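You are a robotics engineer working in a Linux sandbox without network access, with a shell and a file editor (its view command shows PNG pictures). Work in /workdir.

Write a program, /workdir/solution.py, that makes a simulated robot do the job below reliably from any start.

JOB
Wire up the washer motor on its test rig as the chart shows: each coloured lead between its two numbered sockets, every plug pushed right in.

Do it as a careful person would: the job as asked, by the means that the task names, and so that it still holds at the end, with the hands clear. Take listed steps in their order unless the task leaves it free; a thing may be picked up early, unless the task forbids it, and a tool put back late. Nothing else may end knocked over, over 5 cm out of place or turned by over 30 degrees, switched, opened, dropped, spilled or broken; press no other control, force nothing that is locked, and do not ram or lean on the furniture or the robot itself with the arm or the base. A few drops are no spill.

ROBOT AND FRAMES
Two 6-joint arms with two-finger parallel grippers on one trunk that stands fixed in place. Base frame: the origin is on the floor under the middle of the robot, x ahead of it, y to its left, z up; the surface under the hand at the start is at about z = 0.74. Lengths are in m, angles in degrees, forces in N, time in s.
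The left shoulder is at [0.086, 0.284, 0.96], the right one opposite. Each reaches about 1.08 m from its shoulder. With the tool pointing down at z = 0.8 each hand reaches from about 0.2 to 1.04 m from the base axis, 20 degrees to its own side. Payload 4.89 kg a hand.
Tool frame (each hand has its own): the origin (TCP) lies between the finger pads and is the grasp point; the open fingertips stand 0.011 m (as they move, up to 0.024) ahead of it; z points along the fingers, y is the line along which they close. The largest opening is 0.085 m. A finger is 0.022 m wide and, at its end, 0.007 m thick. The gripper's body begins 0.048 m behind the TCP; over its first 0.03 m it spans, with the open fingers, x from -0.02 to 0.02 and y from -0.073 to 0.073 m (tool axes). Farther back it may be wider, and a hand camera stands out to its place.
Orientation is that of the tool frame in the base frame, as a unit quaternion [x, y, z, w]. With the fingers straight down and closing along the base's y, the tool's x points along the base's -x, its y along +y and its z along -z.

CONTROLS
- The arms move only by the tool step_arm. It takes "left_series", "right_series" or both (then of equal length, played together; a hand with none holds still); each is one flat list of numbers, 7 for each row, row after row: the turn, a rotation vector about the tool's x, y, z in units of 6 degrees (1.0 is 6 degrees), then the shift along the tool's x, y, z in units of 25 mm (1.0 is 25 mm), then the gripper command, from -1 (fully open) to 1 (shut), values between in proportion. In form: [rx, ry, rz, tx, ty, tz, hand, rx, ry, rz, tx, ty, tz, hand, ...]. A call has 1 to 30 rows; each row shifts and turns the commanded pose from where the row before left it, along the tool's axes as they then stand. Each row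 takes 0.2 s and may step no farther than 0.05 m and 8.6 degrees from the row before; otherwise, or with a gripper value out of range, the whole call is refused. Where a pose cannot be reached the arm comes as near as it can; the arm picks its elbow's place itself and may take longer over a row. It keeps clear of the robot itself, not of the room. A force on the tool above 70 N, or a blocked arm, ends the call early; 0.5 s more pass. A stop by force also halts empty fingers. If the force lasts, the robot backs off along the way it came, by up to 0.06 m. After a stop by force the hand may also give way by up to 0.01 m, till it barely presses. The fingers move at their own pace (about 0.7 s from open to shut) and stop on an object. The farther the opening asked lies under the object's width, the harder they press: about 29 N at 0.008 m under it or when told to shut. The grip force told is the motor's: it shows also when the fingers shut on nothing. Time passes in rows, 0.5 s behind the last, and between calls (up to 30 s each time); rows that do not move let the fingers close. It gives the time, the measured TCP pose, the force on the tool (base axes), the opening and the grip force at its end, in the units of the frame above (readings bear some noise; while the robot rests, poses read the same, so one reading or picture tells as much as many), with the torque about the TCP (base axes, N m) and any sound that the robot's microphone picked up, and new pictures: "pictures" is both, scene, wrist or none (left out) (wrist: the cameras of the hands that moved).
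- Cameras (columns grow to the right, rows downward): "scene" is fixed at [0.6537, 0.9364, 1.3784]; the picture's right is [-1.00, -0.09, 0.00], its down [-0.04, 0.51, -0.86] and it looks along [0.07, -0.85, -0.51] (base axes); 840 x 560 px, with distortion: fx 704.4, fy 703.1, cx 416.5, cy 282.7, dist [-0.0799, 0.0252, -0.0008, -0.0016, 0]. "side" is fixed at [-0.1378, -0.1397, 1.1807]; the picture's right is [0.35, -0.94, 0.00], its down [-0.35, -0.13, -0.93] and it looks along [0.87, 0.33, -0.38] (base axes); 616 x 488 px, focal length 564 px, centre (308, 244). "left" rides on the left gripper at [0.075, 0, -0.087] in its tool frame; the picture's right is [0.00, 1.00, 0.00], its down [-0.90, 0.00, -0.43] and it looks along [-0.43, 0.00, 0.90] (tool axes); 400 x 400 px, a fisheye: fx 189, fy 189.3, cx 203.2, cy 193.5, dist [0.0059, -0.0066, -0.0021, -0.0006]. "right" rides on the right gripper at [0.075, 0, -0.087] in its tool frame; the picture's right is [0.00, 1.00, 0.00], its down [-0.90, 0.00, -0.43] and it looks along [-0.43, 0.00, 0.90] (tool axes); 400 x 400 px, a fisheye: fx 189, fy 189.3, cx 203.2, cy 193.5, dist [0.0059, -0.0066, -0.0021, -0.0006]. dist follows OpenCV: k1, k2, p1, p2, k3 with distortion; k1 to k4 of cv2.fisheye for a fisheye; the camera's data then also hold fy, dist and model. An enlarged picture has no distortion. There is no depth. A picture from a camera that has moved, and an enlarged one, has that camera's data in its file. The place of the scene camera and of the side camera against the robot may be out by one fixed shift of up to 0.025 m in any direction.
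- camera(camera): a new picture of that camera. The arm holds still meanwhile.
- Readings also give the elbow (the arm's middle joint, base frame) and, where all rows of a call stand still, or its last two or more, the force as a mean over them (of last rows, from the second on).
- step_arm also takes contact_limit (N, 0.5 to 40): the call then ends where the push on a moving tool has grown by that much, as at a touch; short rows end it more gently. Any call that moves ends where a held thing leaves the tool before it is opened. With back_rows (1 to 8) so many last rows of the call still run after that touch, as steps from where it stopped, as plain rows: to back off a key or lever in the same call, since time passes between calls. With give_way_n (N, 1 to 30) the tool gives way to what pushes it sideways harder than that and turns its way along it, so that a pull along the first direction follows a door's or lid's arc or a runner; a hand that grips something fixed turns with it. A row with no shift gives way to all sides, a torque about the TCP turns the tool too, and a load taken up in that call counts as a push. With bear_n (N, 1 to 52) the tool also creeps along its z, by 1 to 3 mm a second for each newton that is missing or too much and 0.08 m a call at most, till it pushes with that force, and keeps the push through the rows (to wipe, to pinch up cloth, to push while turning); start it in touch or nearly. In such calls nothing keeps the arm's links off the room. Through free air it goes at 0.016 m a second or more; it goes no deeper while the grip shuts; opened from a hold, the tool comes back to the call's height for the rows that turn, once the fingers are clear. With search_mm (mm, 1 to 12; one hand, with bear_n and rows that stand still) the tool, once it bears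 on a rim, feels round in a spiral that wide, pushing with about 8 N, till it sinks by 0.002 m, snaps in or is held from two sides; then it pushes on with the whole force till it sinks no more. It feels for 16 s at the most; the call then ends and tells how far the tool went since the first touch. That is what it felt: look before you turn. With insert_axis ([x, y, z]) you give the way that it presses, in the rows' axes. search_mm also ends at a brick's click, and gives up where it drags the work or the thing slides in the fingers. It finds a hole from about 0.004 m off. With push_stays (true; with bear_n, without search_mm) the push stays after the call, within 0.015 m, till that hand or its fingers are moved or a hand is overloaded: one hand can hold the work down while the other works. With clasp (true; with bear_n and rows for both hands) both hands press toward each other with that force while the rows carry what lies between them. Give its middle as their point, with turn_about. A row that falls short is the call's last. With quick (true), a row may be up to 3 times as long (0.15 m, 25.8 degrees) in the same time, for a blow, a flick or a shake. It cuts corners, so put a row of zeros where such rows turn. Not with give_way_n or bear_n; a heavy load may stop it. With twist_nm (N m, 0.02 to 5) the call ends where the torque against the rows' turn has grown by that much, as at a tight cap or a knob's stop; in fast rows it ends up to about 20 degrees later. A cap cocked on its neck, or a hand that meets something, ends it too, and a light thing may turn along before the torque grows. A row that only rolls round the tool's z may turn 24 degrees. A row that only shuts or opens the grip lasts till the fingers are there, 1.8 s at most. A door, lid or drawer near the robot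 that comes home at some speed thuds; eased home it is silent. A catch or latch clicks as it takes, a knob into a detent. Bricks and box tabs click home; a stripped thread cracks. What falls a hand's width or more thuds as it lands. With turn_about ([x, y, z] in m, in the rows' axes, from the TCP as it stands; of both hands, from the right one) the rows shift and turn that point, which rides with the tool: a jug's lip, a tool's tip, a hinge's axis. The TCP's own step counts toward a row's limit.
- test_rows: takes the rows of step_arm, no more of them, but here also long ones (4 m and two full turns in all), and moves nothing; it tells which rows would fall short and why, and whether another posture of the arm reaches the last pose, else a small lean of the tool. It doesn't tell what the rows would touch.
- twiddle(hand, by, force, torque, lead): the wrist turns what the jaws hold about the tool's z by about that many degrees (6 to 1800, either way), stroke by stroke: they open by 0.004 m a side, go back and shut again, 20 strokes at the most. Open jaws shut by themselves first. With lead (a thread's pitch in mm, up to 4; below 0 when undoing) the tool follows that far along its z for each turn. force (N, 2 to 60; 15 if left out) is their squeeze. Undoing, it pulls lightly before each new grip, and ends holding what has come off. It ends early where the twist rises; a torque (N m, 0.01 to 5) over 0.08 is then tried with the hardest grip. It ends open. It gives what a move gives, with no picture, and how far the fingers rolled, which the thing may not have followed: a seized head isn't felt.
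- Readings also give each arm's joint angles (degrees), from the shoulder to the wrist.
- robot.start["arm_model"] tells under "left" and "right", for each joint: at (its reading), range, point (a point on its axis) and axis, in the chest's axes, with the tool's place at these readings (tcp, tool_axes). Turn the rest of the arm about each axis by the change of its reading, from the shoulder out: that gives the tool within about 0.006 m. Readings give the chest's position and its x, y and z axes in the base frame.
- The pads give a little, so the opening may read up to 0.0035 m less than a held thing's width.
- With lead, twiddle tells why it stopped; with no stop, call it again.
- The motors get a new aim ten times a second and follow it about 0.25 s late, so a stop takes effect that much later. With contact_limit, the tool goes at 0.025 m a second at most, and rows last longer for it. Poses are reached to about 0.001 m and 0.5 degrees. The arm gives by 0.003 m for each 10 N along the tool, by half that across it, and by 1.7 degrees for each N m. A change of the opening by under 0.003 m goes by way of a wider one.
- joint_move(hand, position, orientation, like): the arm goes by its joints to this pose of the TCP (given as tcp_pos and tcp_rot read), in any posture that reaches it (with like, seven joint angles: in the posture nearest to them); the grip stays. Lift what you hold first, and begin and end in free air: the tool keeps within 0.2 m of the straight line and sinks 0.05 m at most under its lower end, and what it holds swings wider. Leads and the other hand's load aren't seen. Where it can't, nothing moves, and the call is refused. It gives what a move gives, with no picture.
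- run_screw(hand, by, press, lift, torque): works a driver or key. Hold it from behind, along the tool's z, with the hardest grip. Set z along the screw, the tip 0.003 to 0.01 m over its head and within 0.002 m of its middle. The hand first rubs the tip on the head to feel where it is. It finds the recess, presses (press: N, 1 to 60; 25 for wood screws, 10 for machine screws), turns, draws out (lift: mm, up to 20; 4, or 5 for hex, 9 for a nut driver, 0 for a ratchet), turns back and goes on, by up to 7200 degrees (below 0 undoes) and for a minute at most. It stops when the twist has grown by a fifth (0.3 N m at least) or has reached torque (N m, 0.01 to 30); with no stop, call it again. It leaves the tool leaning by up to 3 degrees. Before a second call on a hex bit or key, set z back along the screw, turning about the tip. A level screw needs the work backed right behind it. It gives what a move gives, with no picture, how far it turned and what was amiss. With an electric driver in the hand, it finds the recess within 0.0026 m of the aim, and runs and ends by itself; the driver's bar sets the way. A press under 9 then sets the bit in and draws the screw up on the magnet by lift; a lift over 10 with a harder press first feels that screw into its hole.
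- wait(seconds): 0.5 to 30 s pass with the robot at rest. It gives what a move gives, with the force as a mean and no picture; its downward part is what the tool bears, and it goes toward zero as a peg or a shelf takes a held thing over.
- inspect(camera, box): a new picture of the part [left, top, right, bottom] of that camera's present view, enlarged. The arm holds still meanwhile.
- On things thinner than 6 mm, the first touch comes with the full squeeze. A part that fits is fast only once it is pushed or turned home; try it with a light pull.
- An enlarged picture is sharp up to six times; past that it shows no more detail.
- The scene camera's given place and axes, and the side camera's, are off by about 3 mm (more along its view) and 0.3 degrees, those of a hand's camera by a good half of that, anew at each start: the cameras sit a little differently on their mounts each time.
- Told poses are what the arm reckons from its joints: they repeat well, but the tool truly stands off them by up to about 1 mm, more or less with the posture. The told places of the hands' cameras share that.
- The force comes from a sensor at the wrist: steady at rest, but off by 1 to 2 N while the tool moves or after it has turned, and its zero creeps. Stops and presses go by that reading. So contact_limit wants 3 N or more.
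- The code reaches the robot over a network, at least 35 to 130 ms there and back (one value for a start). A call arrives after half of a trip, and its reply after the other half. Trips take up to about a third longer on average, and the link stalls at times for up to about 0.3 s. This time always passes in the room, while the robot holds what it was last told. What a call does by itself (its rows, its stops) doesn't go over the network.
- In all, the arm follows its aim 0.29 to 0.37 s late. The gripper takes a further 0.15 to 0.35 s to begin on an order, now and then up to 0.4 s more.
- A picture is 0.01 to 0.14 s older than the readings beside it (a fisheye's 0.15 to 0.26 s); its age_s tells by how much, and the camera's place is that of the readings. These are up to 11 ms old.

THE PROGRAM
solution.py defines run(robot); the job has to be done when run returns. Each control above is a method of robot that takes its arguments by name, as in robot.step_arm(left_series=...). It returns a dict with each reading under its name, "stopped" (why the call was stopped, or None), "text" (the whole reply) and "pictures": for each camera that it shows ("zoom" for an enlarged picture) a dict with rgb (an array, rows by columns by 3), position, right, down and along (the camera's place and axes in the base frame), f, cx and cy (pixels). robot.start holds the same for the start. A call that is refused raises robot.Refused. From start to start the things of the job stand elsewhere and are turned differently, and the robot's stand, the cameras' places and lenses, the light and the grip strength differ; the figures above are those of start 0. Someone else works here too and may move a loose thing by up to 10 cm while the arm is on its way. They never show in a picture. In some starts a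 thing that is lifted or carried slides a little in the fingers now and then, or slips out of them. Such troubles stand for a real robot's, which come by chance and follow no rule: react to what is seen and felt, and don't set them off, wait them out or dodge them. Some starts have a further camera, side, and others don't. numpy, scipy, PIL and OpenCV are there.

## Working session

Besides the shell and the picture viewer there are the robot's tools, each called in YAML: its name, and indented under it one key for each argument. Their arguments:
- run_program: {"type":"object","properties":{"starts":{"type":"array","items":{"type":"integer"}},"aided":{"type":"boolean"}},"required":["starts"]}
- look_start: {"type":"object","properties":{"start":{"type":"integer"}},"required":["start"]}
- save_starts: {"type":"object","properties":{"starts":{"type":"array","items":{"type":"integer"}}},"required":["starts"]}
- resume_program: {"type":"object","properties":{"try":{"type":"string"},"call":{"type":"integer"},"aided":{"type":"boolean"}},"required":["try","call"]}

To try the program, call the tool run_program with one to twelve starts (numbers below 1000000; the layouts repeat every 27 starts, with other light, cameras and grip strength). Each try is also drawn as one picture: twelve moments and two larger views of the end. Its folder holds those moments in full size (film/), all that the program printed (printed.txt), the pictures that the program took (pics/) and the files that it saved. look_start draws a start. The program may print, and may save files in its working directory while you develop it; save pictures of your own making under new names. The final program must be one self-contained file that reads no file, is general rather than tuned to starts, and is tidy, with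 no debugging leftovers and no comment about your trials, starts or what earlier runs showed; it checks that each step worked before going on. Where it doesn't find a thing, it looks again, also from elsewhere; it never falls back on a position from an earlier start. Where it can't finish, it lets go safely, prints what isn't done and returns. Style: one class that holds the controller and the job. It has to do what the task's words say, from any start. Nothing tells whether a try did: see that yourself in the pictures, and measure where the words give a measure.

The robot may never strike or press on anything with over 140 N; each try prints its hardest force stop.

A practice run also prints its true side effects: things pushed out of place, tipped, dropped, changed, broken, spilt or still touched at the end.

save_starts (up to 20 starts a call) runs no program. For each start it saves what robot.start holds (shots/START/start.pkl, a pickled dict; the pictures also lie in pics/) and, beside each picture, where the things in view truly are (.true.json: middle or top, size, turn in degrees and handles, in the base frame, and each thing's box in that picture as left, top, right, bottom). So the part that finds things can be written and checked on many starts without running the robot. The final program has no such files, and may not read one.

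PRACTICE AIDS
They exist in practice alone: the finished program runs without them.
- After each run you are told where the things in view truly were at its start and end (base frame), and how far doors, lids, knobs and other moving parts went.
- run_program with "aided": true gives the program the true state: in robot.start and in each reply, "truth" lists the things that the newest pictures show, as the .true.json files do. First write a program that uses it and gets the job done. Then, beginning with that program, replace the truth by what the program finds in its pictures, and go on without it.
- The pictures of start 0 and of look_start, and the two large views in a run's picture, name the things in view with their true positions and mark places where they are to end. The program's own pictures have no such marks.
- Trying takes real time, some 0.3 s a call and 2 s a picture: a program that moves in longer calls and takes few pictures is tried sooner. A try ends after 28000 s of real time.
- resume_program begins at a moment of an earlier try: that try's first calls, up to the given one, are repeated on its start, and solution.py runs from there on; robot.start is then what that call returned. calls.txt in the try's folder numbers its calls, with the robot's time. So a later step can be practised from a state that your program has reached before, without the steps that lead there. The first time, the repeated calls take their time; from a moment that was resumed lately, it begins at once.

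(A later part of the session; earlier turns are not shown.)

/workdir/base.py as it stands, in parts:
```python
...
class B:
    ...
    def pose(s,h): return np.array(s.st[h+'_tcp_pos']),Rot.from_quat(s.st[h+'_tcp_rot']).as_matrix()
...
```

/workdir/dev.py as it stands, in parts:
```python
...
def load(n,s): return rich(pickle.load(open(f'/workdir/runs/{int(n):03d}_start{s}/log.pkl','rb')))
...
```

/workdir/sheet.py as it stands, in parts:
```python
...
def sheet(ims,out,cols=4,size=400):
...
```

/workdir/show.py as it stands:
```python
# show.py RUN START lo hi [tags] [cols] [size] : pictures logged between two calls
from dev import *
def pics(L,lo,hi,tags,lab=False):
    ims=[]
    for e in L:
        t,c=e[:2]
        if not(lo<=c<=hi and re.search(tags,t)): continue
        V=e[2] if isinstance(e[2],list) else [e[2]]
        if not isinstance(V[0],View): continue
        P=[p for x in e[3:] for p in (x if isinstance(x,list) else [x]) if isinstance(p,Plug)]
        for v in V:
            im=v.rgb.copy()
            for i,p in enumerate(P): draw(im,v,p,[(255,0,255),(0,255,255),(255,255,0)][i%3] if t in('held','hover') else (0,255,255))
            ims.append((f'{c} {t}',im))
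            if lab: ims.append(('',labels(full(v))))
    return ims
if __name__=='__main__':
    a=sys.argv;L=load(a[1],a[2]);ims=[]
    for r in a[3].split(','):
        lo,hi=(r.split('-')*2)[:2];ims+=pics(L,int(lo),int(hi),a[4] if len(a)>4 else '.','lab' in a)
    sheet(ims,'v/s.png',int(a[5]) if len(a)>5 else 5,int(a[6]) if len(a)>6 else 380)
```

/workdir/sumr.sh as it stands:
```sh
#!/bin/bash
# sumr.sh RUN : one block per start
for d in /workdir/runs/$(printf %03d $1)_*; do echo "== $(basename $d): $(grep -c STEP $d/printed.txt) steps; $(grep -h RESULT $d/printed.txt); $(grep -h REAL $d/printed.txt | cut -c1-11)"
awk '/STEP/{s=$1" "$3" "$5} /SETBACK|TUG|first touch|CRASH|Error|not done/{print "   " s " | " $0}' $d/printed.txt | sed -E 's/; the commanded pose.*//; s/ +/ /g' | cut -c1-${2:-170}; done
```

run_program:
  starts: [0,1,2,3,4,5]

```text
start 0: the program ran to its end; ended at 889 s after 497 calls; force stops 1, the hardest at 87 N; side effects: none; picture: runs/010_start0/film.png
truly, at the start (base frame, m): green lead middle [0.726, 0.241, 0.744]; green plug middle [0.817, 0.213, 0.746], turned -116.0 degrees; green plug middle [0.789, 0.185, 0.746], turned -114.0 degrees; black lead middle [0.929, 0.36, 0.743]; black plug middle [0.999, 0.329, 0.746], turned -106.0 degrees; black plug middle [0.987, 0.288, 0.746], turned -106.0 degrees; white lead middle [0.617, 0.06, 0.743]; white plug middle [0.706, 0.042, 0.746], turned -115.0 degrees; white plug middle [0.688, 0.004, 0.746], turned -115.0 degrees; red lead middle [0.82, 0.349, 0.743]; red plug middle [0.91, 0.351, 0.746], turned -103.0 degrees; red plug middle [0.901, 0.31, 0.746], turned -102.0 degrees; blue lead middle [0.495, -0.072, 0.743]; blue plug middle [0.574, -0.112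, 0.746], turned -126.0 degrees; blue plug middle [0.549, -0.146, 0.746], turned -126.0 degrees; orange lead middle [0.735, 0.204, 0.745]
truly, at the end (base frame, m): green lead middle [0.899, 0.284, 0.764]; green plug middle [0.976, 0.241, 0.78], turned -135.0 degrees; green plug middle [0.943, 0.208, 0.78], turned -135.0 degrees; black lead middle [0.844, 0.217, 0.777]; black plug middle [0.92, 0.185, 0.78], turned -135.0 degrees; black plug middle [0.866, 0.13, 0.78], turned 49.0 degrees; white lead middle [0.777, 0.193, 0.759]; white plug middle [0.862, 0.207, 0.746], turned -96.0 degrees; white plug middle [0.842, 0.108, 0.78], turned -135.0 degrees; red lead middle [0.819, 0.348, 0.743]; red plug middle [0.904, 0.336, 0.746], turned -114.0 degrees; red plug middle [0.901, 0.31, 0.746], turned -102.0 degrees; blue lead middle [0.689, 0.062, 0.765]; blue plug middle [0.797, 0.062, 0.78], turned -135.0 degrees; blue plug middle [0.687, -0.048, 0.78], turned -135.0 degrees; orange lead middle [0.79, 0.243, 0.743]

start 1: the program ran to its end; ended at 832 s after 481 calls; force stops 1, the hardest at 96 N; side effects: none; picture: runs/010_start1/film.png
truly, at the start (base frame, m): green lead middle [0.717, 0.185, 0.744]; green plug middle [0.807, 0.178, 0.746], turned -108.0 degrees; green plug middle [0.794, 0.138, 0.746], turned -108.0 degrees; black lead middle [0.889, 0.332, 0.743]; black plug middle [0.971, 0.294, 0.746], turned -129.0 degrees; black plug middle [0.944, 0.261, 0.746], turned -129.0 degrees; white lead middle [0.713, 0.08, 0.744]; white plug middle [0.783, 0.027, 0.746], turned -136.0 degrees; white plug middle [0.753, -0.002, 0.746], turned -136.0 degrees; red lead middle [0.803, 0.225, 0.743]; red plug middle [0.893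, 0.218, 0.746], turned -108.0 degrees; red plug middle [0.88, 0.178, 0.746], turned -108.0 degrees; blue lead middle [0.436, -0.058, 0.743]; blue plug middle [0.525, -0.076, 0.746], turned -115.0 degrees; blue plug middle [0.507, -0.114, 0.746], turned -115.0 degrees; orange lead middle [0.676, 0.146, 0.743]
truly, at the end (base frame, m): green lead middle [0.865, 0.214, 0.756]; green plug middle [0.845, 0.324, 0.746], turned -16.0 degrees; green plug middle [0.976, 0.17, 0.78], turned -135.0 degrees; black lead middle [0.837, 0.136, 0.77]; black plug middle [0.921, 0.115, 0.78], turned -135.0 degrees; black plug middle [0.865, 0.06, 0.78], turned -135.0 degrees; white lead middle [0.81, 0.142, 0.769]; white plug middle [0.897, 0.093, 0.78], turned -135.0 degrees; white plug middle [0.809, 0.053, 0.746], turned -157.0 degrees; red lead middle [0.733, 0.046, 0.765]; red plug middle [0.82, 0.014, 0.78], turned -135.0 degrees; red plug middle [0.765, -0.041, 0.78], turned -135.0 degrees; blue lead middle [0.688, -0.009, 0.767]; blue plug middle [0.797, -0.008, 0.78], turned -135.0 degrees; blue plug middle [0.687, -0.119, 0.78], turned -135.0 degrees; orange lead middle [0.667, -0.02, 0.761]

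start 2: the program ran to its end; ended at 876 s after 496 calls; force stops 0; side effects: none; picture: runs/010_start2/film.png
truly, at the start (base frame, m): green lead middle [0.668, 0.281, 0.747]; green plug middle [0.756, 0.274, 0.746], turned -106.0 degrees; green plug middle [0.745, 0.233, 0.746], turned -106.0 degrees; black lead middle [0.816, 0.399, 0.742]; black plug middle [0.867, 0.342, 0.746], turned -131.0 degrees; black plug middle [0.839, 0.31, 0.746], turned -131.0 degrees; white lead middle [0.631, 0.388, 0.743]; white plug middle [0.699, 0.328, 0.746], turned -145.0 degrees; white plug middle [0.664, 0.304, 0.746], turned -145.0 degrees; red lead middle [0.753, 0.45, 0.743]; red plug middle [0.806, 0.378, 0.746], turned -157.0 degrees; red plug middle [0.768, 0.362, 0.746], turned -157.0 degrees; blue lead middle [0.4, 0.126, 0.743]; blue plug middle [0.471, 0.07, 0.746], turned -142.0 degrees; blue plug middle [0.438, 0.044, 0.746], turned -142.0 degrees; orange lead middle [0.572, 0.253, 0.743]
truly, at the end (base frame, m): green lead middle [0.668, 0.279, 0.744]; green plug middle [0.756, 0.273, 0.746], turned -104.0 degrees; green plug middle [0.745, 0.233, 0.746], turned -106.0 degrees; black lead middle [0.782, 0.299, 0.769]; black plug middle [0.85, 0.256, 0.78], turned -135.0 degrees; black plug middle [0.795, 0.201, 0.78], turned -135.0 degrees; white lead middle [0.74, 0.266, 0.763]; white plug middle [0.827, 0.233, 0.78], turned -135.0 degrees; white plug middle [0.772, 0.178, 0.78], turned -135.0 degrees; red lead middle [0.661, 0.188, 0.766]; red plug middle [0.749, 0.156, 0.78], turned -135.0 degrees; red plug middle [0.694, 0.101, 0.78], turned -135.0 degrees; blue lead middle [0.617, 0.132, 0.766]; blue plug middle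 [0.727, 0.133, 0.78], turned -135.0 degrees; blue plug middle [0.616, 0.023, 0.78], turned -135.0 degrees; orange lead middle [0.596, 0.121, 0.76]

start 3: the program ran to its end; ended at 786 s after 474 calls; force stops 0; side effects: none; picture: runs/010_start3/film.png
truly, at the start (base frame, m): green lead middle [0.746, 0.165, 0.743]; green plug middle [0.823, 0.118, 0.746], turned -135.0 degrees; green plug middle [0.793, 0.089, 0.746], turned -135.0 degrees; black lead middle [0.866, 0.235, 0.743]; black plug middle [0.956, 0.225, 0.746], turned -110.0 degrees; black plug middle [0.941, 0.185, 0.746], turned -110.0 degrees; white lead middle [0.704, 0.089, 0.743]; white plug middle [0.755, 0.038, 0.746], turned -123.0 degrees; white plug middle [0.732, 0.003, 0.746], turned -123.0 degrees; red lead middle [0.901, 0.389, 0.743]; red plug middle [0.943, 0.31, 0.746], turned -165.0 degrees; red plug middle [0.903, 0.299, 0.746], turned -165.0 degrees; blue lead middle [0.45, 0.01, 0.743]; blue plug middle [0.537, -0.015, 0.746], turned -120.0 degrees; blue plug middle [0.516, -0.051, 0.746], turned -119.0 degrees; orange lead middle [0.595, 0.178, 0.743]
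truly, at the end (base frame, m): green lead middle [0.987, 0.249, 0.771]; green plug middle [1.011, 0.205, 0.78], turned 45.0 degrees; green plug middle [0.979, 0.173, 0.78], turned -135.0 degrees; black lead middle [0.868, 0.183, 0.769]; black plug middle [0.956, 0.15, 0.78], turned -135.0 degrees; black plug middle [0.901, 0.095, 0.78], turned -135.0 degrees; white lead middle [0.867, 0.16, 0.769]; white plug middle [0.933, 0.127, 0.78], turned 45.0 degrees; white plug middle [0.878, 0.072, 0.78], turned -135.0 degrees; red lead middle [0.901, 0.389, 0.743]; red plug middle [0.943, 0.31, 0.746], turned -165.0 degrees; red plug middle [0.903, 0.299, 0.746], turned -165.0 degrees; blue lead middle [0.723, 0.027, 0.769]; blue plug middle [0.833, 0.027, 0.78], turned -135.0 degrees; blue plug middle [0.723, -0.083, 0.78], turned -135.0 degrees; orange lead middle [0.704, 0.017, 0.762]

start 4: the program ran to its end; ended at 846 s after 483 calls; force stops 0; side effects: none; picture: runs/010_start4/film.png
truly, at the start (base frame, m): green lead middle [0.795, 0.383, 0.744]; green plug middle [0.829, 0.3, 0.746], turned -167.0 degrees; green plug middle [0.788, 0.293, 0.746], turned -173.0 degrees; black lead middle [0.857, 0.504, 0.743]; black plug middle [0.943, 0.478, 0.746], turned -121.0 degrees; black plug middle [0.922, 0.442, 0.746], turned -121.0 degrees; white lead middle [0.735, 0.238, 0.743]; white plug middle [0.815, 0.195, 0.746], turned -131.0 degrees; white plug middle [0.786, 0.165, 0.746], turned -129.0 degrees; red lead middle [0.843, 0.37, 0.743]; red plug middle [0.931, 0.352, 0.746], turned -116.0 degrees; red plug middle [0.913, 0.313, 0.746], turned -115.0 degrees; blue lead middle [0.47, 0.125, 0.743]; blue plug middle [0.548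, 0.08, 0.746], turned -134.0 degrees; blue plug middle [0.519, 0.05, 0.746], turned -133.0 degrees; orange lead middle [0.666, 0.224, 0.743]
truly, at the end (base frame, m): green lead middle [0.794, 0.383, 0.743]; green plug middle [0.83, 0.3, 0.746], turned -170.0 degrees; green plug middle [0.788, 0.293, 0.746], turned -173.0 degrees; black lead middle [0.833, 0.289, 0.767]; black plug middle [0.92, 0.256, 0.78], turned -135.0 degrees; black plug middle [0.865, 0.201, 0.78], turned -135.0 degrees; white lead middle [0.81, 0.266, 0.765]; white plug middle [0.898, 0.233, 0.78], turned -135.0 degrees; white plug middle [0.843, 0.178, 0.78], turned -135.0 degrees; red lead middle [0.733, 0.187, 0.761]; red plug middle [0.82, 0.156, 0.78], turned -135.0 degrees; red plug middle [0.765, 0.101, 0.78], turned -135.0 degrees; blue lead middle [0.688, 0.132, 0.766]; blue plug middle [0.797, 0.133, 0.78], turned -135.0 degrees; blue plug middle [0.687, 0.023, 0.78], turned -135.0 degrees; orange lead middle [0.631, 0.137, 0.755]

start 5: the program ran to its end; ended at 812 s after 485 calls; force stops 0; side effects: none; picture: runs/010_start5/film.png
truly, at the start (base frame, m): green lead middle [0.775, 0.205, 0.744]; green plug middle [0.864, 0.216, 0.746], turned -96.0 degrees; green plug middle [0.859, 0.175, 0.746], turned -96.0 degrees; black lead middle [0.71, 0.414, 0.742]; black plug middle [0.784, 0.364, 0.746], turned -138.0 degrees; black plug middle [0.753, 0.336, 0.746], turned -138.0 degrees; white lead middle [0.568, 0.18, 0.743]; white plug middle [0.658, 0.186, 0.746], turned -100.0 degrees; white plug middle [0.651, 0.145, 0.746], turned -99.0 degrees; red lead middle [0.85, 0.376, 0.743]; red plug middle [0.884, 0.293, 0.746], turned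 -172.0 degrees; red plug middle [0.842, 0.287, 0.746], turned -172.0 degrees; blue lead middle [0.399, 0.054, 0.743]; blue plug middle [0.45, -0.02, 0.746], turned -159.0 degrees; blue plug middle [0.411, -0.035, 0.746], turned -159.0 degrees; orange lead middle [0.731, 0.168, 0.744]
truly, at the end (base frame, m): green lead middle [0.864, 0.248, 0.761]; green plug middle [0.94, 0.205, 0.78], turned -135.0 degrees; green plug middle [0.908, 0.173, 0.78], turned -135.0 degrees; black lead middle [0.71, 0.414, 0.742]; black plug middle [0.784, 0.364, 0.746], turned -138.0 degrees; black plug middle [0.753, 0.336, 0.746], turned -138.0 degrees; white lead middle [0.568, 0.18, 0.743]; white plug middle [0.658, 0.186, 0.746], turned -100.0 degrees; white plug middle [0.651, 0.145, 0.746], turned -99.0 degrees; red lead middle [0.697, 0.08, 0.763]; red plug middle [0.785, 0.05, 0.78], turned -135.0 degrees; red plug middle [0.73, -0.006, 0.78], turned -135.0 degrees; blue lead middle [0.399, 0.054, 0.743]; blue plug middle [0.45, -0.02, 0.746], turned -159.0 degrees; blue plug middle [0.411, -0.035, 0.746], turned -159.0 degrees; orange lead middle [0.631, 0.016, 0.763]
```

```bash
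cd /workdir; ./sumr.sh 10
```

```text
== 010_start0: 18 steps; ; REAL 731.42
 [34] green 1 | [56] SETBACK stopped in row 5 (left hand): the held thing left the tool
 [65] green 2 | [84] SETBACK stopped in row 4 (left hand): the held thing left the tool
 [94] yellow 13 | [116] SETBACK stopped in row 5 (left hand): the held thing left the tool
 [125] yellow 15 | [144] SETBACK stopped in row 4 (left hand): the held thing left the tool
 [154] white 4 | [177] SETBACK stopped in row 5 (left hand): the held thing left the tool
 [186] white 6 | [204] SETBACK stopped in row 5 (left hand): the held thing left the tool
 [213] orange 11 | [219] plug [ -81.6 -238.4 5.8] head -62 pitch -1 score 0.98 cost 0.64 clutter 0.40 open 11 in hand [-93.8 3.8 22.3] tilt 0 TUG [-32.8 76.2 0. ]
 [213] orange 11 | [219] SETBACK the plug is hemmed in, so another is tried first
 [227] orange 10 | [233] plug [ -62. -221.8 8.5] head -37 pitch 4 score 0.99 cost 2.28 clutter 2.15 open 11 in hand [-53. -2.2 17.3] tilt 0 TUG [-34.5 22.2 0. ]
 [227] orange 10 | [233] SETBACK the plug is hemmed in, so another is tried first
 [241] blue 12 | [263] SETBACK stopped in row 4 (left hand): the held thing left the tool
 [273] blue 8 | [285] SETBACK stopped in row 9 (left hand): the held thing left the tool
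 [294] blue 8 | [313] SETBACK stopped in row 5 (left hand): the held thing left the tool
 [323] purple 16 | [339] SETBACK the plug sits badly in the fingers
 [351] purple 16 | [373] SETBACK stopped in row 4 (left hand): the held thing left the tool
 [383] purple 14 | [402] SETBACK stopped in row 4 (left hand): the held thing left the tool
 [412] black 3 | [431] SETBACK stopped in row 5 (left hand): the held thing left the tool
 [440] black 5 | [459] SETBACK stopped in row 5 (left hand): the held thing left the tool
 [468] red 7 | [474] plug [-119.4 20.5 5.6] head 21 pitch -0 score 1.00 cost 0.13 clutter 0.00 open 11 in hand [-53.1 -0.8 18.7] tilt 0 TUG [-38.1 -15.2 -0. ]
 [468] red 7 | [474] SETBACK the plug is hemmed in, so another is tried first
 [482] orange 11 | [488] plug [ -82. -238.3 5.8] head -62 pitch -1 score 0.99 cost 0.54 clutter 0.31 open 11 in hand [-93.9 4.1 20.7] tilt 0 TUG [-32.2 76.5 -0. ]
 [482] orange 11 | CRASH Traceback (most recent call last):
== 010_start1: 16 steps; ; REAL 684.61
 [34] yellow 15 | [53] SETBACK stopped in row 5 (left hand): the held thing left the tool
 [62] yellow 13 | [81] SETBACK stopped in row 5 (left hand): the held thing left the tool
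 [90] orange 10 | [111] SETBACK stopped in row 5 (left hand): the held thing left the tool
 [120] orange 11 | [138] SETBACK stopped in row 5 (left hand): the held thing left the tool
 [147] purple 16 | [169] SETBACK stopped in row 5 (left hand): the held thing left the tool
 [178] purple 14 | [197] SETBACK stopped in row 5 (left hand): the held thing left the tool
 [206] white 4 | [226] SETBACK stopped in row 5 (left hand): the held thing left the tool
 [235] white 6 | [254] SETBACK stopped in row 5 (left hand): the held thing left the tool
 [263] blue 8 | [285] SETBACK stopped in row 5 (left hand): the held thing left the tool
 [294] blue 12 | [313] SETBACK stopped in row 5 (left hand): the held thing left the tool
 [322] red 7 | [343] SETBACK stopped in row 5 (left hand): the held thing left the tool
 [352] red 9 | [370] SETBACK stopped in row 5 (left hand): the held thing left the tool
 [379] green 2 | [391] SETBACK stopped in row 10 (left hand): the force on the tool passed its limit at 96 N (the readings are from after the stop)
 [404] black 3 | [422] SETBACK stopped in row 5 (left hand): the held thing left the tool
 [431] black 5 | [450] SETBACK stopped in row 4 (left hand): the held thing left the tool
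 [459] green 1 | CRASH Traceback (most recent call last):
== 010_start2: 16 steps; ; REAL 741.33
 [34] yellow 15 | [54] SETBACK stopped in row 4 (left hand): the held thing left the tool
 [64] yellow 13 | [84] SETBACK stopped in row 4 (left hand): the held thing left the tool
 [94] purple 14 | [114] SETBACK stopped in row 4 (left hand): the held thing left the tool
 [124] purple 16 | [130] plug [ -55.6 -440.2 6.5] head -1 pitch -0 score 0.85 cost 0.24 clutter 0.01 open 11 in hand [-85.5 35.1 22.6] tilt 0 TUG [-67.5 48.2 0. ]
 [124] purple 16 | [134] SETBACK the fingers closed on nothing
 [144] purple 16 | [150] plug [ -54.6 -442.7 6.4] head -5 pitch 1 score 0.86 cost 0.35 clutter 0.05 open 11 in hand [-70.5 5.5 25. ] tilt 5 TUG [-57.6 12.8 -0. ]
 [166] purple 16 | [187] SETBACK stopped in row 4 (left hand): the held thing left the tool
 [197] orange 10 | [219] SETBACK stopped in row 4 (left hand): the held thing left the tool
 [229] orange 11 | [248] SETBACK stopped in row 4 (left hand): the held thing left the tool
 [258] blue 12 | [281] SETBACK stopped in row 5 (left hand): the held thing left the tool
 [290] blue 8 | [309] SETBACK stopped in row 4 (left hand): the held thing left the tool
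 [319] red 9 | [340] SETBACK stopped in row 4 (left hand): the held thing left the tool
 [350] red 7 | [368] SETBACK stopped in row 4 (left hand): the held thing left the tool
 [378] white 4 | [400] SETBACK stopped in row 4 (left hand): the held thing left the tool
 [410] white 6 | [429] SETBACK stopped in row 4 (left hand): the held thing left the tool
 [439] black 5 | [458] SETBACK stopped in row 4 (left hand): the held thing left the tool
 [468] black 3 | [486] SETBACK stopped in row 4 (left hand): the held thing left the tool
== 010_start3: 16 steps; ; REAL 639.88
 [34] white 6 | [53] SETBACK stopped in row 5 (left hand): the held thing left the tool
 [62] white 4 | [82] SETBACK stopped in row 4 (left hand): the held thing left the tool
 [91] orange 10 | [112] SETBACK stopped in row 5 (left hand): the held thing left the tool
 [121] orange 11 | [140] SETBACK stopped in row 5 (left hand): the held thing left the tool
 [149] yellow 13 | [168] SETBACK stopped in row 4 (left hand): the held thing left the tool
 [178] yellow 15 | [198] SETBACK stopped in row 4 (left hand): the held thing left the tool
 [207] purple 14 | [213] plug [ -57.8 -391.6 6.2] head -3 pitch -0 score 1.00 cost 0.22 clutter 0.01 open 11 in hand [-82.5 1.9 18.1] tilt 0 TUG [-70.8 5.8 -0. ]
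 [207] purple 14 | [213] SETBACK the plug is hemmed in, so another is tried first
 [221] purple 16 | [243] SETBACK stopped in row 5 (left hand): the held thing left the tool
 [252] purple 14 | [272] SETBACK stopped in row 4 (left hand): the held thing left the tool
 [281] blue 8 | [303] SETBACK stopped in row 4 (left hand): the held thing left the tool
 [313] blue 12 | [333] SETBACK stopped in row 4 (left hand): the held thing left the tool
 [343] black 5 | [362] SETBACK stopped in row 5 (left hand): the held thing left the tool
 [371] black 3 | [389] SETBACK stopped in row 4 (left hand): the held thing left the tool
 [398] green 2 | [420] SETBACK stopped in row 4 (left hand): the held thing left the tool
 [430] green 1 | [451] SETBACK stopped in row 5 (left hand): the held thing left the tool
 [460] red 7 | [466] plug [-123.8 21.5 5.6] head -30 pitch -0 score 1.00 cost 0.13 clutter 0.01 open 11 in hand [-47.2 -0.2 19.3] tilt 0 TUG [-30.6 17.1 -0. ]
 [460] red 7 | [466] SETBACK the plug is hemmed in, so another is tried first
== 010_start4: 18 steps; ; REAL 725.79
 [34] white 6 | [55] SETBACK stopped in row 5 (left hand): the held thing left the tool
 [64] white 4 | [83] SETBACK stopped in row 5 (left hand): the held thing left the tool
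 [92] yellow 13 | [112] SETBACK stopped in row 5 (left hand): the held thing left the tool
 [121] yellow 15 | [140] SETBACK stopped in row 5 (left hand): the held thing left the tool
 [149] purple 14 | [171] SETBACK stopped in row 5 (left hand): the held thing left the tool
 [180] purple 16 | [200] SETBACK stopped in row 7 (left hand): the held thing left the tool
 [209] orange 10 | [215] plug [ -74. -307.5 5.7] head -26 pitch -1 score 0.96 cost 0.15 clutter 0.01 open 11 in hand [-59.1 0.9 18.6] tilt 0 TUG [-41.9 21.4 -0. ]
 [209] orange 10 | [215] SETBACK the plug is hemmed in, so another is tried first
 [223] orange 11 | say(" plug", plug.face / MM, f"head {heading_of(plug.axis):.0f} pitch {np.degrees(np.arcsin(plug.axis[2])):.0f} score {plug.score:.2f} cost {grasp.cost
 [223] orange 11 | [229] plug [ -80.9 -323.7 5.5] head -17 pitch -0 score 0.97 cost 0.12 clutter 0.00 open 11 in hand [-46.7 -0.5 18.8] tilt nan TUG [-33.7 9.5 -0. ]
 [223] orange 11 | [229] SETBACK the plug is hemmed in, so another is tried first
 [237] red 7 | [258] SETBACK stopped in row 5 (left hand): the held thing left the tool
 [267] red 9 | [286] SETBACK stopped in row 5 (left hand): the held thing left the tool
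 [295] green 1 | [301] plug [ -97.5 -116.5 5. ] head -34 pitch -1 score 0.91 cost 0.12 clutter 0.00 open 11 in hand [-47.3 -0. 19.8] tilt 0 TUG [-29. 19.6 0. ]
 [295] green 1 | [301] SETBACK the plug is hemmed in, so another is tried first
 [309] green 2 | [315] plug [-122.3 -152.1 6.3] head -38 pitch -1 score 0.91 cost 0.12 clutter 0.00 open 11 in hand [-47.2 0.2 18.2] tilt 0 TUG [-27.6 21.6 -0. ]
 [309] green 2 | [315] SETBACK the plug is hemmed in, so another is tried first
 [323] blue 8 | [344] SETBACK stopped in row 5 (left hand): the held thing left the tool
 [353] blue 12 | [372] SETBACK stopped in row 5 (left hand): the held thing left the tool
 [381] black 3 | [403] SETBACK stopped in row 5 (left hand): the held thing left the tool
 [412] black 5 | [431] SETBACK stopped in row 5 (left hand): the held thing left the tool
 [440] orange 11 | [446] plug [ -80.9 -323.8 5.5] head -16 pitch -1 score 0.95 cost 0.21 clutter 0.06 open 11 in hand [-59.1 -1.5 18.8] tilt 0 TUG [-45.6 11.5 -0. ]
 [462] orange 11 | CRASH Traceback (most recent call last):
== 010_start5: 21 steps; ; REAL 684.12
 [34] orange 11 | [56] SETBACK stopped in row 5 (left hand): the held thing left the tool
 [65] orange 10 | [84] SETBACK stopped in row 5 (left hand): the held thing left the tool
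 [93] red 7 | [99] plug [-104.1 16.6 4.9] head -36 pitch -1 score 0.99 cost 0.12 clutter 0.00 open 11 in hand [-47.1 -0.5 19.9] tilt 0 TUG [-28.6 20.2 0. ]
 [93] red 7 | [99] SETBACK the plug is hemmed in, so another is tried first
 [107] red 9 | [128] SETBACK stopped in row 5 (left hand): the held thing left the tool
 [137] red 7 | [156] SETBACK stopped in row 5 (left hand): the held thing left the tool
 [166] green 2 | [189] SETBACK stopped in row 4 (left hand): the held thing left the tool
 [198] green 1 | [217] SETBACK stopped in row 5 (left hand): the held thing left the tool
 [226] purple 16 | [247] SETBACK stopped in row 4 (left hand): the held thing left the tool
 [257] purple 14 | [277] SETBACK stopped in row 5 (left hand): the held thing left the tool
 [286] yellow 15 | [305] SETBACK stopped in row 5 (left hand): the held thing left the tool
 [314] yellow 13 | [320] plug [ -27.6 -582.6 5.7] head -50 pitch -1 score 0.94 cost 0.67 clutter 0.17 open 11 in hand [-100.1 -1.1 38.1] tilt 10 TUG [-58.9 66.7 -0. ]
 [336] yellow 13 | [347] SETBACK the plug sits badly in the fingers
 [359] yellow 13 | [365] SETBACK the plug is not where it was seen
 [373] yellow 13 | [379] SETBACK the plug is not where it was seen
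 [387] yellow 13 | [393] SETBACK the plug is not where it was seen
 [401] yellow 13 | [407] SETBACK the plug is not where it was seen
 [415] yellow 13 | [421] SETBACK the plug is not where it was seen
 [429] yellow 13 | [435] SETBACK the plug is not where it was seen
 [443] yellow 13 | [449] SETBACK the plug is not where it was seen
 [457] yellow 13 | [463] SETBACK the plug is not where it was seen
 [471] yellow 13 | [477] SETBACK the plug is not where it was seen
```

```bash
cd /workdir && cat > seg.sh <<'E'
#!/bin/bash
# seg.sh RUN START lo hi
awk -F'[][]' -v a=$3 -v b=$4 '$2>=a && $2<=b' /workdir/runs/$(printf %03d $1)_start$2/printed.txt | sed -E 's/; the commanded pose.*//; s/ +/ /g' | cut -c1-${5:-190}
E
chmod +x seg.sh; ./seg.sh 10 0 34 60; sed -n 52,58p runs/010_start0/calls.txt; ./seg.sh 10 0 273 290;./seg.sh 10 0 323 345; echo; ./seg.sh 10 1 379 395; grep -h -A30 CRASH runs/010_start[014]/printed.txt | grep -E 'Error|line' | tail -12; grep -h 'limit at' runs/010_start0/printed.txt | cut -c1-150; grep -h 'off aim' runs/010_*/printed.txt | cut -c1-170| head
```

```text
[34] STEP green -> 1 [ -94.6 -128.6 5.5] score 0.85 cost 1.62 loose 16+0 t 49.0
[40] plug [ -94.7 -128.3 5.6] head 19 pitch -1 score 1.00 cost 0.00 clutter 0.00 open 18 in hand [-14.5 0. 25.7] tilt 14 
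[43] hover [ 0. -0.1 -0. ] 1.00 down [ 0.5 -0.5 0.1] [ 0.4 -0.8 1. ]
[44] shut 0.0115 [ 0.4 -0.8 0.8]
[45] hoist [-175. -110. 0.]
[50] held [0.5 0.1 0.1] [-0. 0.1 1.2] 0.95 w 0.0115
[52] enter [-11.5 0.1 0.1] [-1.3 1.4 1.9]
[53] push [0.3 0.2 0.2] [-12.8 -0.2 1.1] True
[54] push [0.4 0.1 0.3] [-15.9 -1.2 2.3] True
[56] text: stopped in row 5 (left hand): the held thing left the tool
[56] SETBACK stopped in row 5 (left hand): the held thing left the tool
52 86.0 s step_arm
53 88.5 s step_arm
54 90.1 s step_arm
55 91.7 s step_arm
56 93.2 s step_arm
57 95.0 s step_arm
58 98.0 s step_arm
[273] STEP blue -> 8 [-178.8 -278.6 5.5] score 0.95 cost 1.37 loose 9+7 t 482.2
[279] plug [-178.3 -279.3 5.4] head 96 pitch -1 score 0.99 cost 0.00 clutter 0.00 open 18 in hand [-14.5 0. 25.7] tilt 14 
[282] hover [-0. -0. 0.] 1.00 down [ 0.2 -0. -0.2] [-0.5 0.9 -2.5]
[283] shut 0.0115 [-0.4 1.1 -2.7]
[285] text: heard: thud | stopped in row 9 (left hand): the held thing left the tool
[285] SETBACK stopped in row 9 (left hand): the held thing left the tool
[323] STEP purple -> 16 [-175.1 -463.9 5.5] score 0.99 cost 0.41 loose 8+8 t 569.1
[329] plug [-174.9 -464. 6.2] head -16 pitch -1 score 1.00 cost 0.00 clutter 0.00 open 18 in hand [-14.5 0. 25.7] tilt 14 
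[332] hover [0.1 0.3 0. ] 1.00 down [ 0.5 -0.2 0.2] [-0.8 0.1 1.8]
[333] shut 0.0115 [-0.2 0.8 1.9]
[334] hoist [-205. -510. 0.]
[339] held [0.1 0.1 1.4] [-0.7 -0.4 9.1] 0.90 w 0.0115
[339] SETBACK the plug sits badly in the fingers
[341] text: stopped in row 11 (left hand): the force on the tool changed by as much as was asked

[379] STEP green -> 2 [-100.2 -137.2 5.5] score 0.78 cost 0.83 loose 4+12 t 650.4
[385] plug [-100.1 -137.4 5.2] head 73 pitch 0 score 0.90 cost 0.71 clutter 0.46 open 18 in hand [-14.8 0. 23.6] tilt 10 
[388] hover [-0.5 -0.6 0.3] 0.90 down [-0.7 -0.1 0.1] [-0.9 -2.2 -0.5]
[389] shut 0.0116 [-0.9 -2.1 -0.7]
[390] hoist [-195. -26. 0.]
[391] text: stopped in row 10 (left hand): the force on the tool passed its limit at 96 N (the readings are from after the stop)
[391] SETBACK stopped in row 10 (left hand): the force on the tool passed its limit at 96 N (the readings are from after the stop)
[392] text: heard: pop
[392] off aim [-1.3 2.5 7.6] [-0.3 0.4 -0.1] [-200.7 -60. 68.6] [-0.7 -1.7 -0.4] [-1.7, 42.0, 0.0, 86.5, 138.7, 79.8, -45.6]
  File "solution.py", line 698, in look_from
  File "solution.py", line 636, in move
  File "solution.py", line 1003, in run
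  File "solution.py", line 974, in run
  File "solution.py", line 908, in free_hand
  File "solution.py", line 903, in set_down
  File "solution.py", line 636, in move
  File "solution.py", line 1003, in run
  File "solution.py", line 974, in run
  File "solution.py", line 908, in free_hand
  File "solution.py", line 903, in set_down
  File "solution.py", line 636, in move
[497]    text: heard: pop | stopped in row 5 (left hand): the force on the tool passed its limit at 87 N (the readings are from after the stop); the c
<run_path>.Setback: stopped in row 5 (left hand): the force on the tool passed its limit at 87 N (the readings are from after the stop); the commanded
[315] off aim [-4.6  0.3  0.6] [-0.3 -0.5 -0.6] [-218.3   41.   363.2] [ 1.1 -0.1  0.2] [-11.6, 38.9, 0.0, 44.7, 88.5, 83.1, -55.7]
[392] off aim [-1.3  2.5  7.6] [-0.3  0.4 -0.1] [-200.7  -60.    68.6] [-0.7 -1.7 -0.4] [-1.7, 42.0, 0.0, 86.5, 138.7, 79.8, -45.6]
```

```bash
cd /workdir && ./seg.sh 10 0 482 500; ./seg.sh 10 5 314 360; python3 - <<'E'
from show import *
ims=[]
L=load(10,1);ims+=pics(L,34,34,'survey')[2:]+pics(L,379,379,'survey')[1:3]+pics(L,385,388,'examine|hover')
L=load(10,5);ims+=pics(L,286,286,'survey')[:1]+pics(L,320,320,'examine')[:2]+pics(L,342,347,'examine')[:2]+pics(L,342,347,'hover')+pics(L,359,359,'survey')[:1]+pics(L,365,365,'examine')[:1]
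L=load(10,2);ims+=pics(L,130,130,'examine')[:2]+pics(L,150,150,'examine')[:1]+pics(L,172,172,'examine')[:1]
L=load(10,0);ims+=pics(L,339,339,'held')+pics(L,488,488,'examine')[:1]
L=load(10,4);ims+=pics(L,446,446,'examine')[:1]+pics(L,468,468,'examine')[:1]
sheet(ims,'v/s.png',6,320)
E
```

```text
[482] STEP orange -> 11 [ -80.9 -238.2 5.5] score 0.87 cost 1.18 loose 4+12 t 852.5
[488] plug [ -82. -238.3 5.8] head -62 pitch -1 score 0.99 cost 0.54 clutter 0.31 open 11 in hand [-93.9 4.1 20.7] tilt 0 TUG [-32.2 76.5 -0. ]
[491] hover [-0.1 0.1 -0.1] 1.00 down [ 0.7 -0.3 -0.3] [-1.3 -1.1 1. ]
[492] shut 0.0021 [-1.3 -1.3 1.5]
[494] text: stopped in row 9 (left hand): the force on the tool changed by as much as was asked
[497] text: heard: pop | stopped in row 5 (left hand): the force on the tool passed its limit at 87 N (the readings are from after the stop)
[314] STEP yellow -> 13 [ -26.2 -583.8 5.5] score 0.91 cost -0.03 loose 7+9 t 540.9
[320] plug [ -27.6 -582.6 5.7] head -50 pitch -1 score 0.94 cost 0.67 clutter 0.17 open 11 in hand [-100.1 -1.1 38.1] tilt 10 TUG [-58.9 66.7 -0. ]
[323] hover [-0. 0.1 0. ] 0.88 down [-0.5 0.1 -0.1] [-0.3 -1.1 -1.6]
[324] shut 0.0024 [-0.3 -1.1 -1.6]
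[326] text: stopped in row 12 (left hand): the force on the tool changed by as much as was asked
[329] text: heard: pop, thud
[336] STEP yellow -> 13 [ -46.4 -534.1 5.5] score 0.67 cost 1.05 loose 7+9 t 588.4
[342] plug [ -59.2 -528.8 8.5] head 143 pitch 7 score 0.54 cost 6.85 clutter 2.38 open 16 in hand [-19.7 -0.3 15.6] tilt 14 
[345] hover [ 1.1 3.6 -0. ] 0.48 down [-1. 0. 0.5] [-3.5 4.9 -0.3]
[346] shut 0.0116 [-4.4 5.9 -0.9]
[347] SETBACK the plug sits badly in the fingers
[349] text: stopped in row 5 (left hand): the force on the tool changed by as much as was asked
[359] STEP yellow -> 13 [ -41.5 -527.6 5.5] score 0.57 cost 1.30 loose 7+9 t 633.6
```

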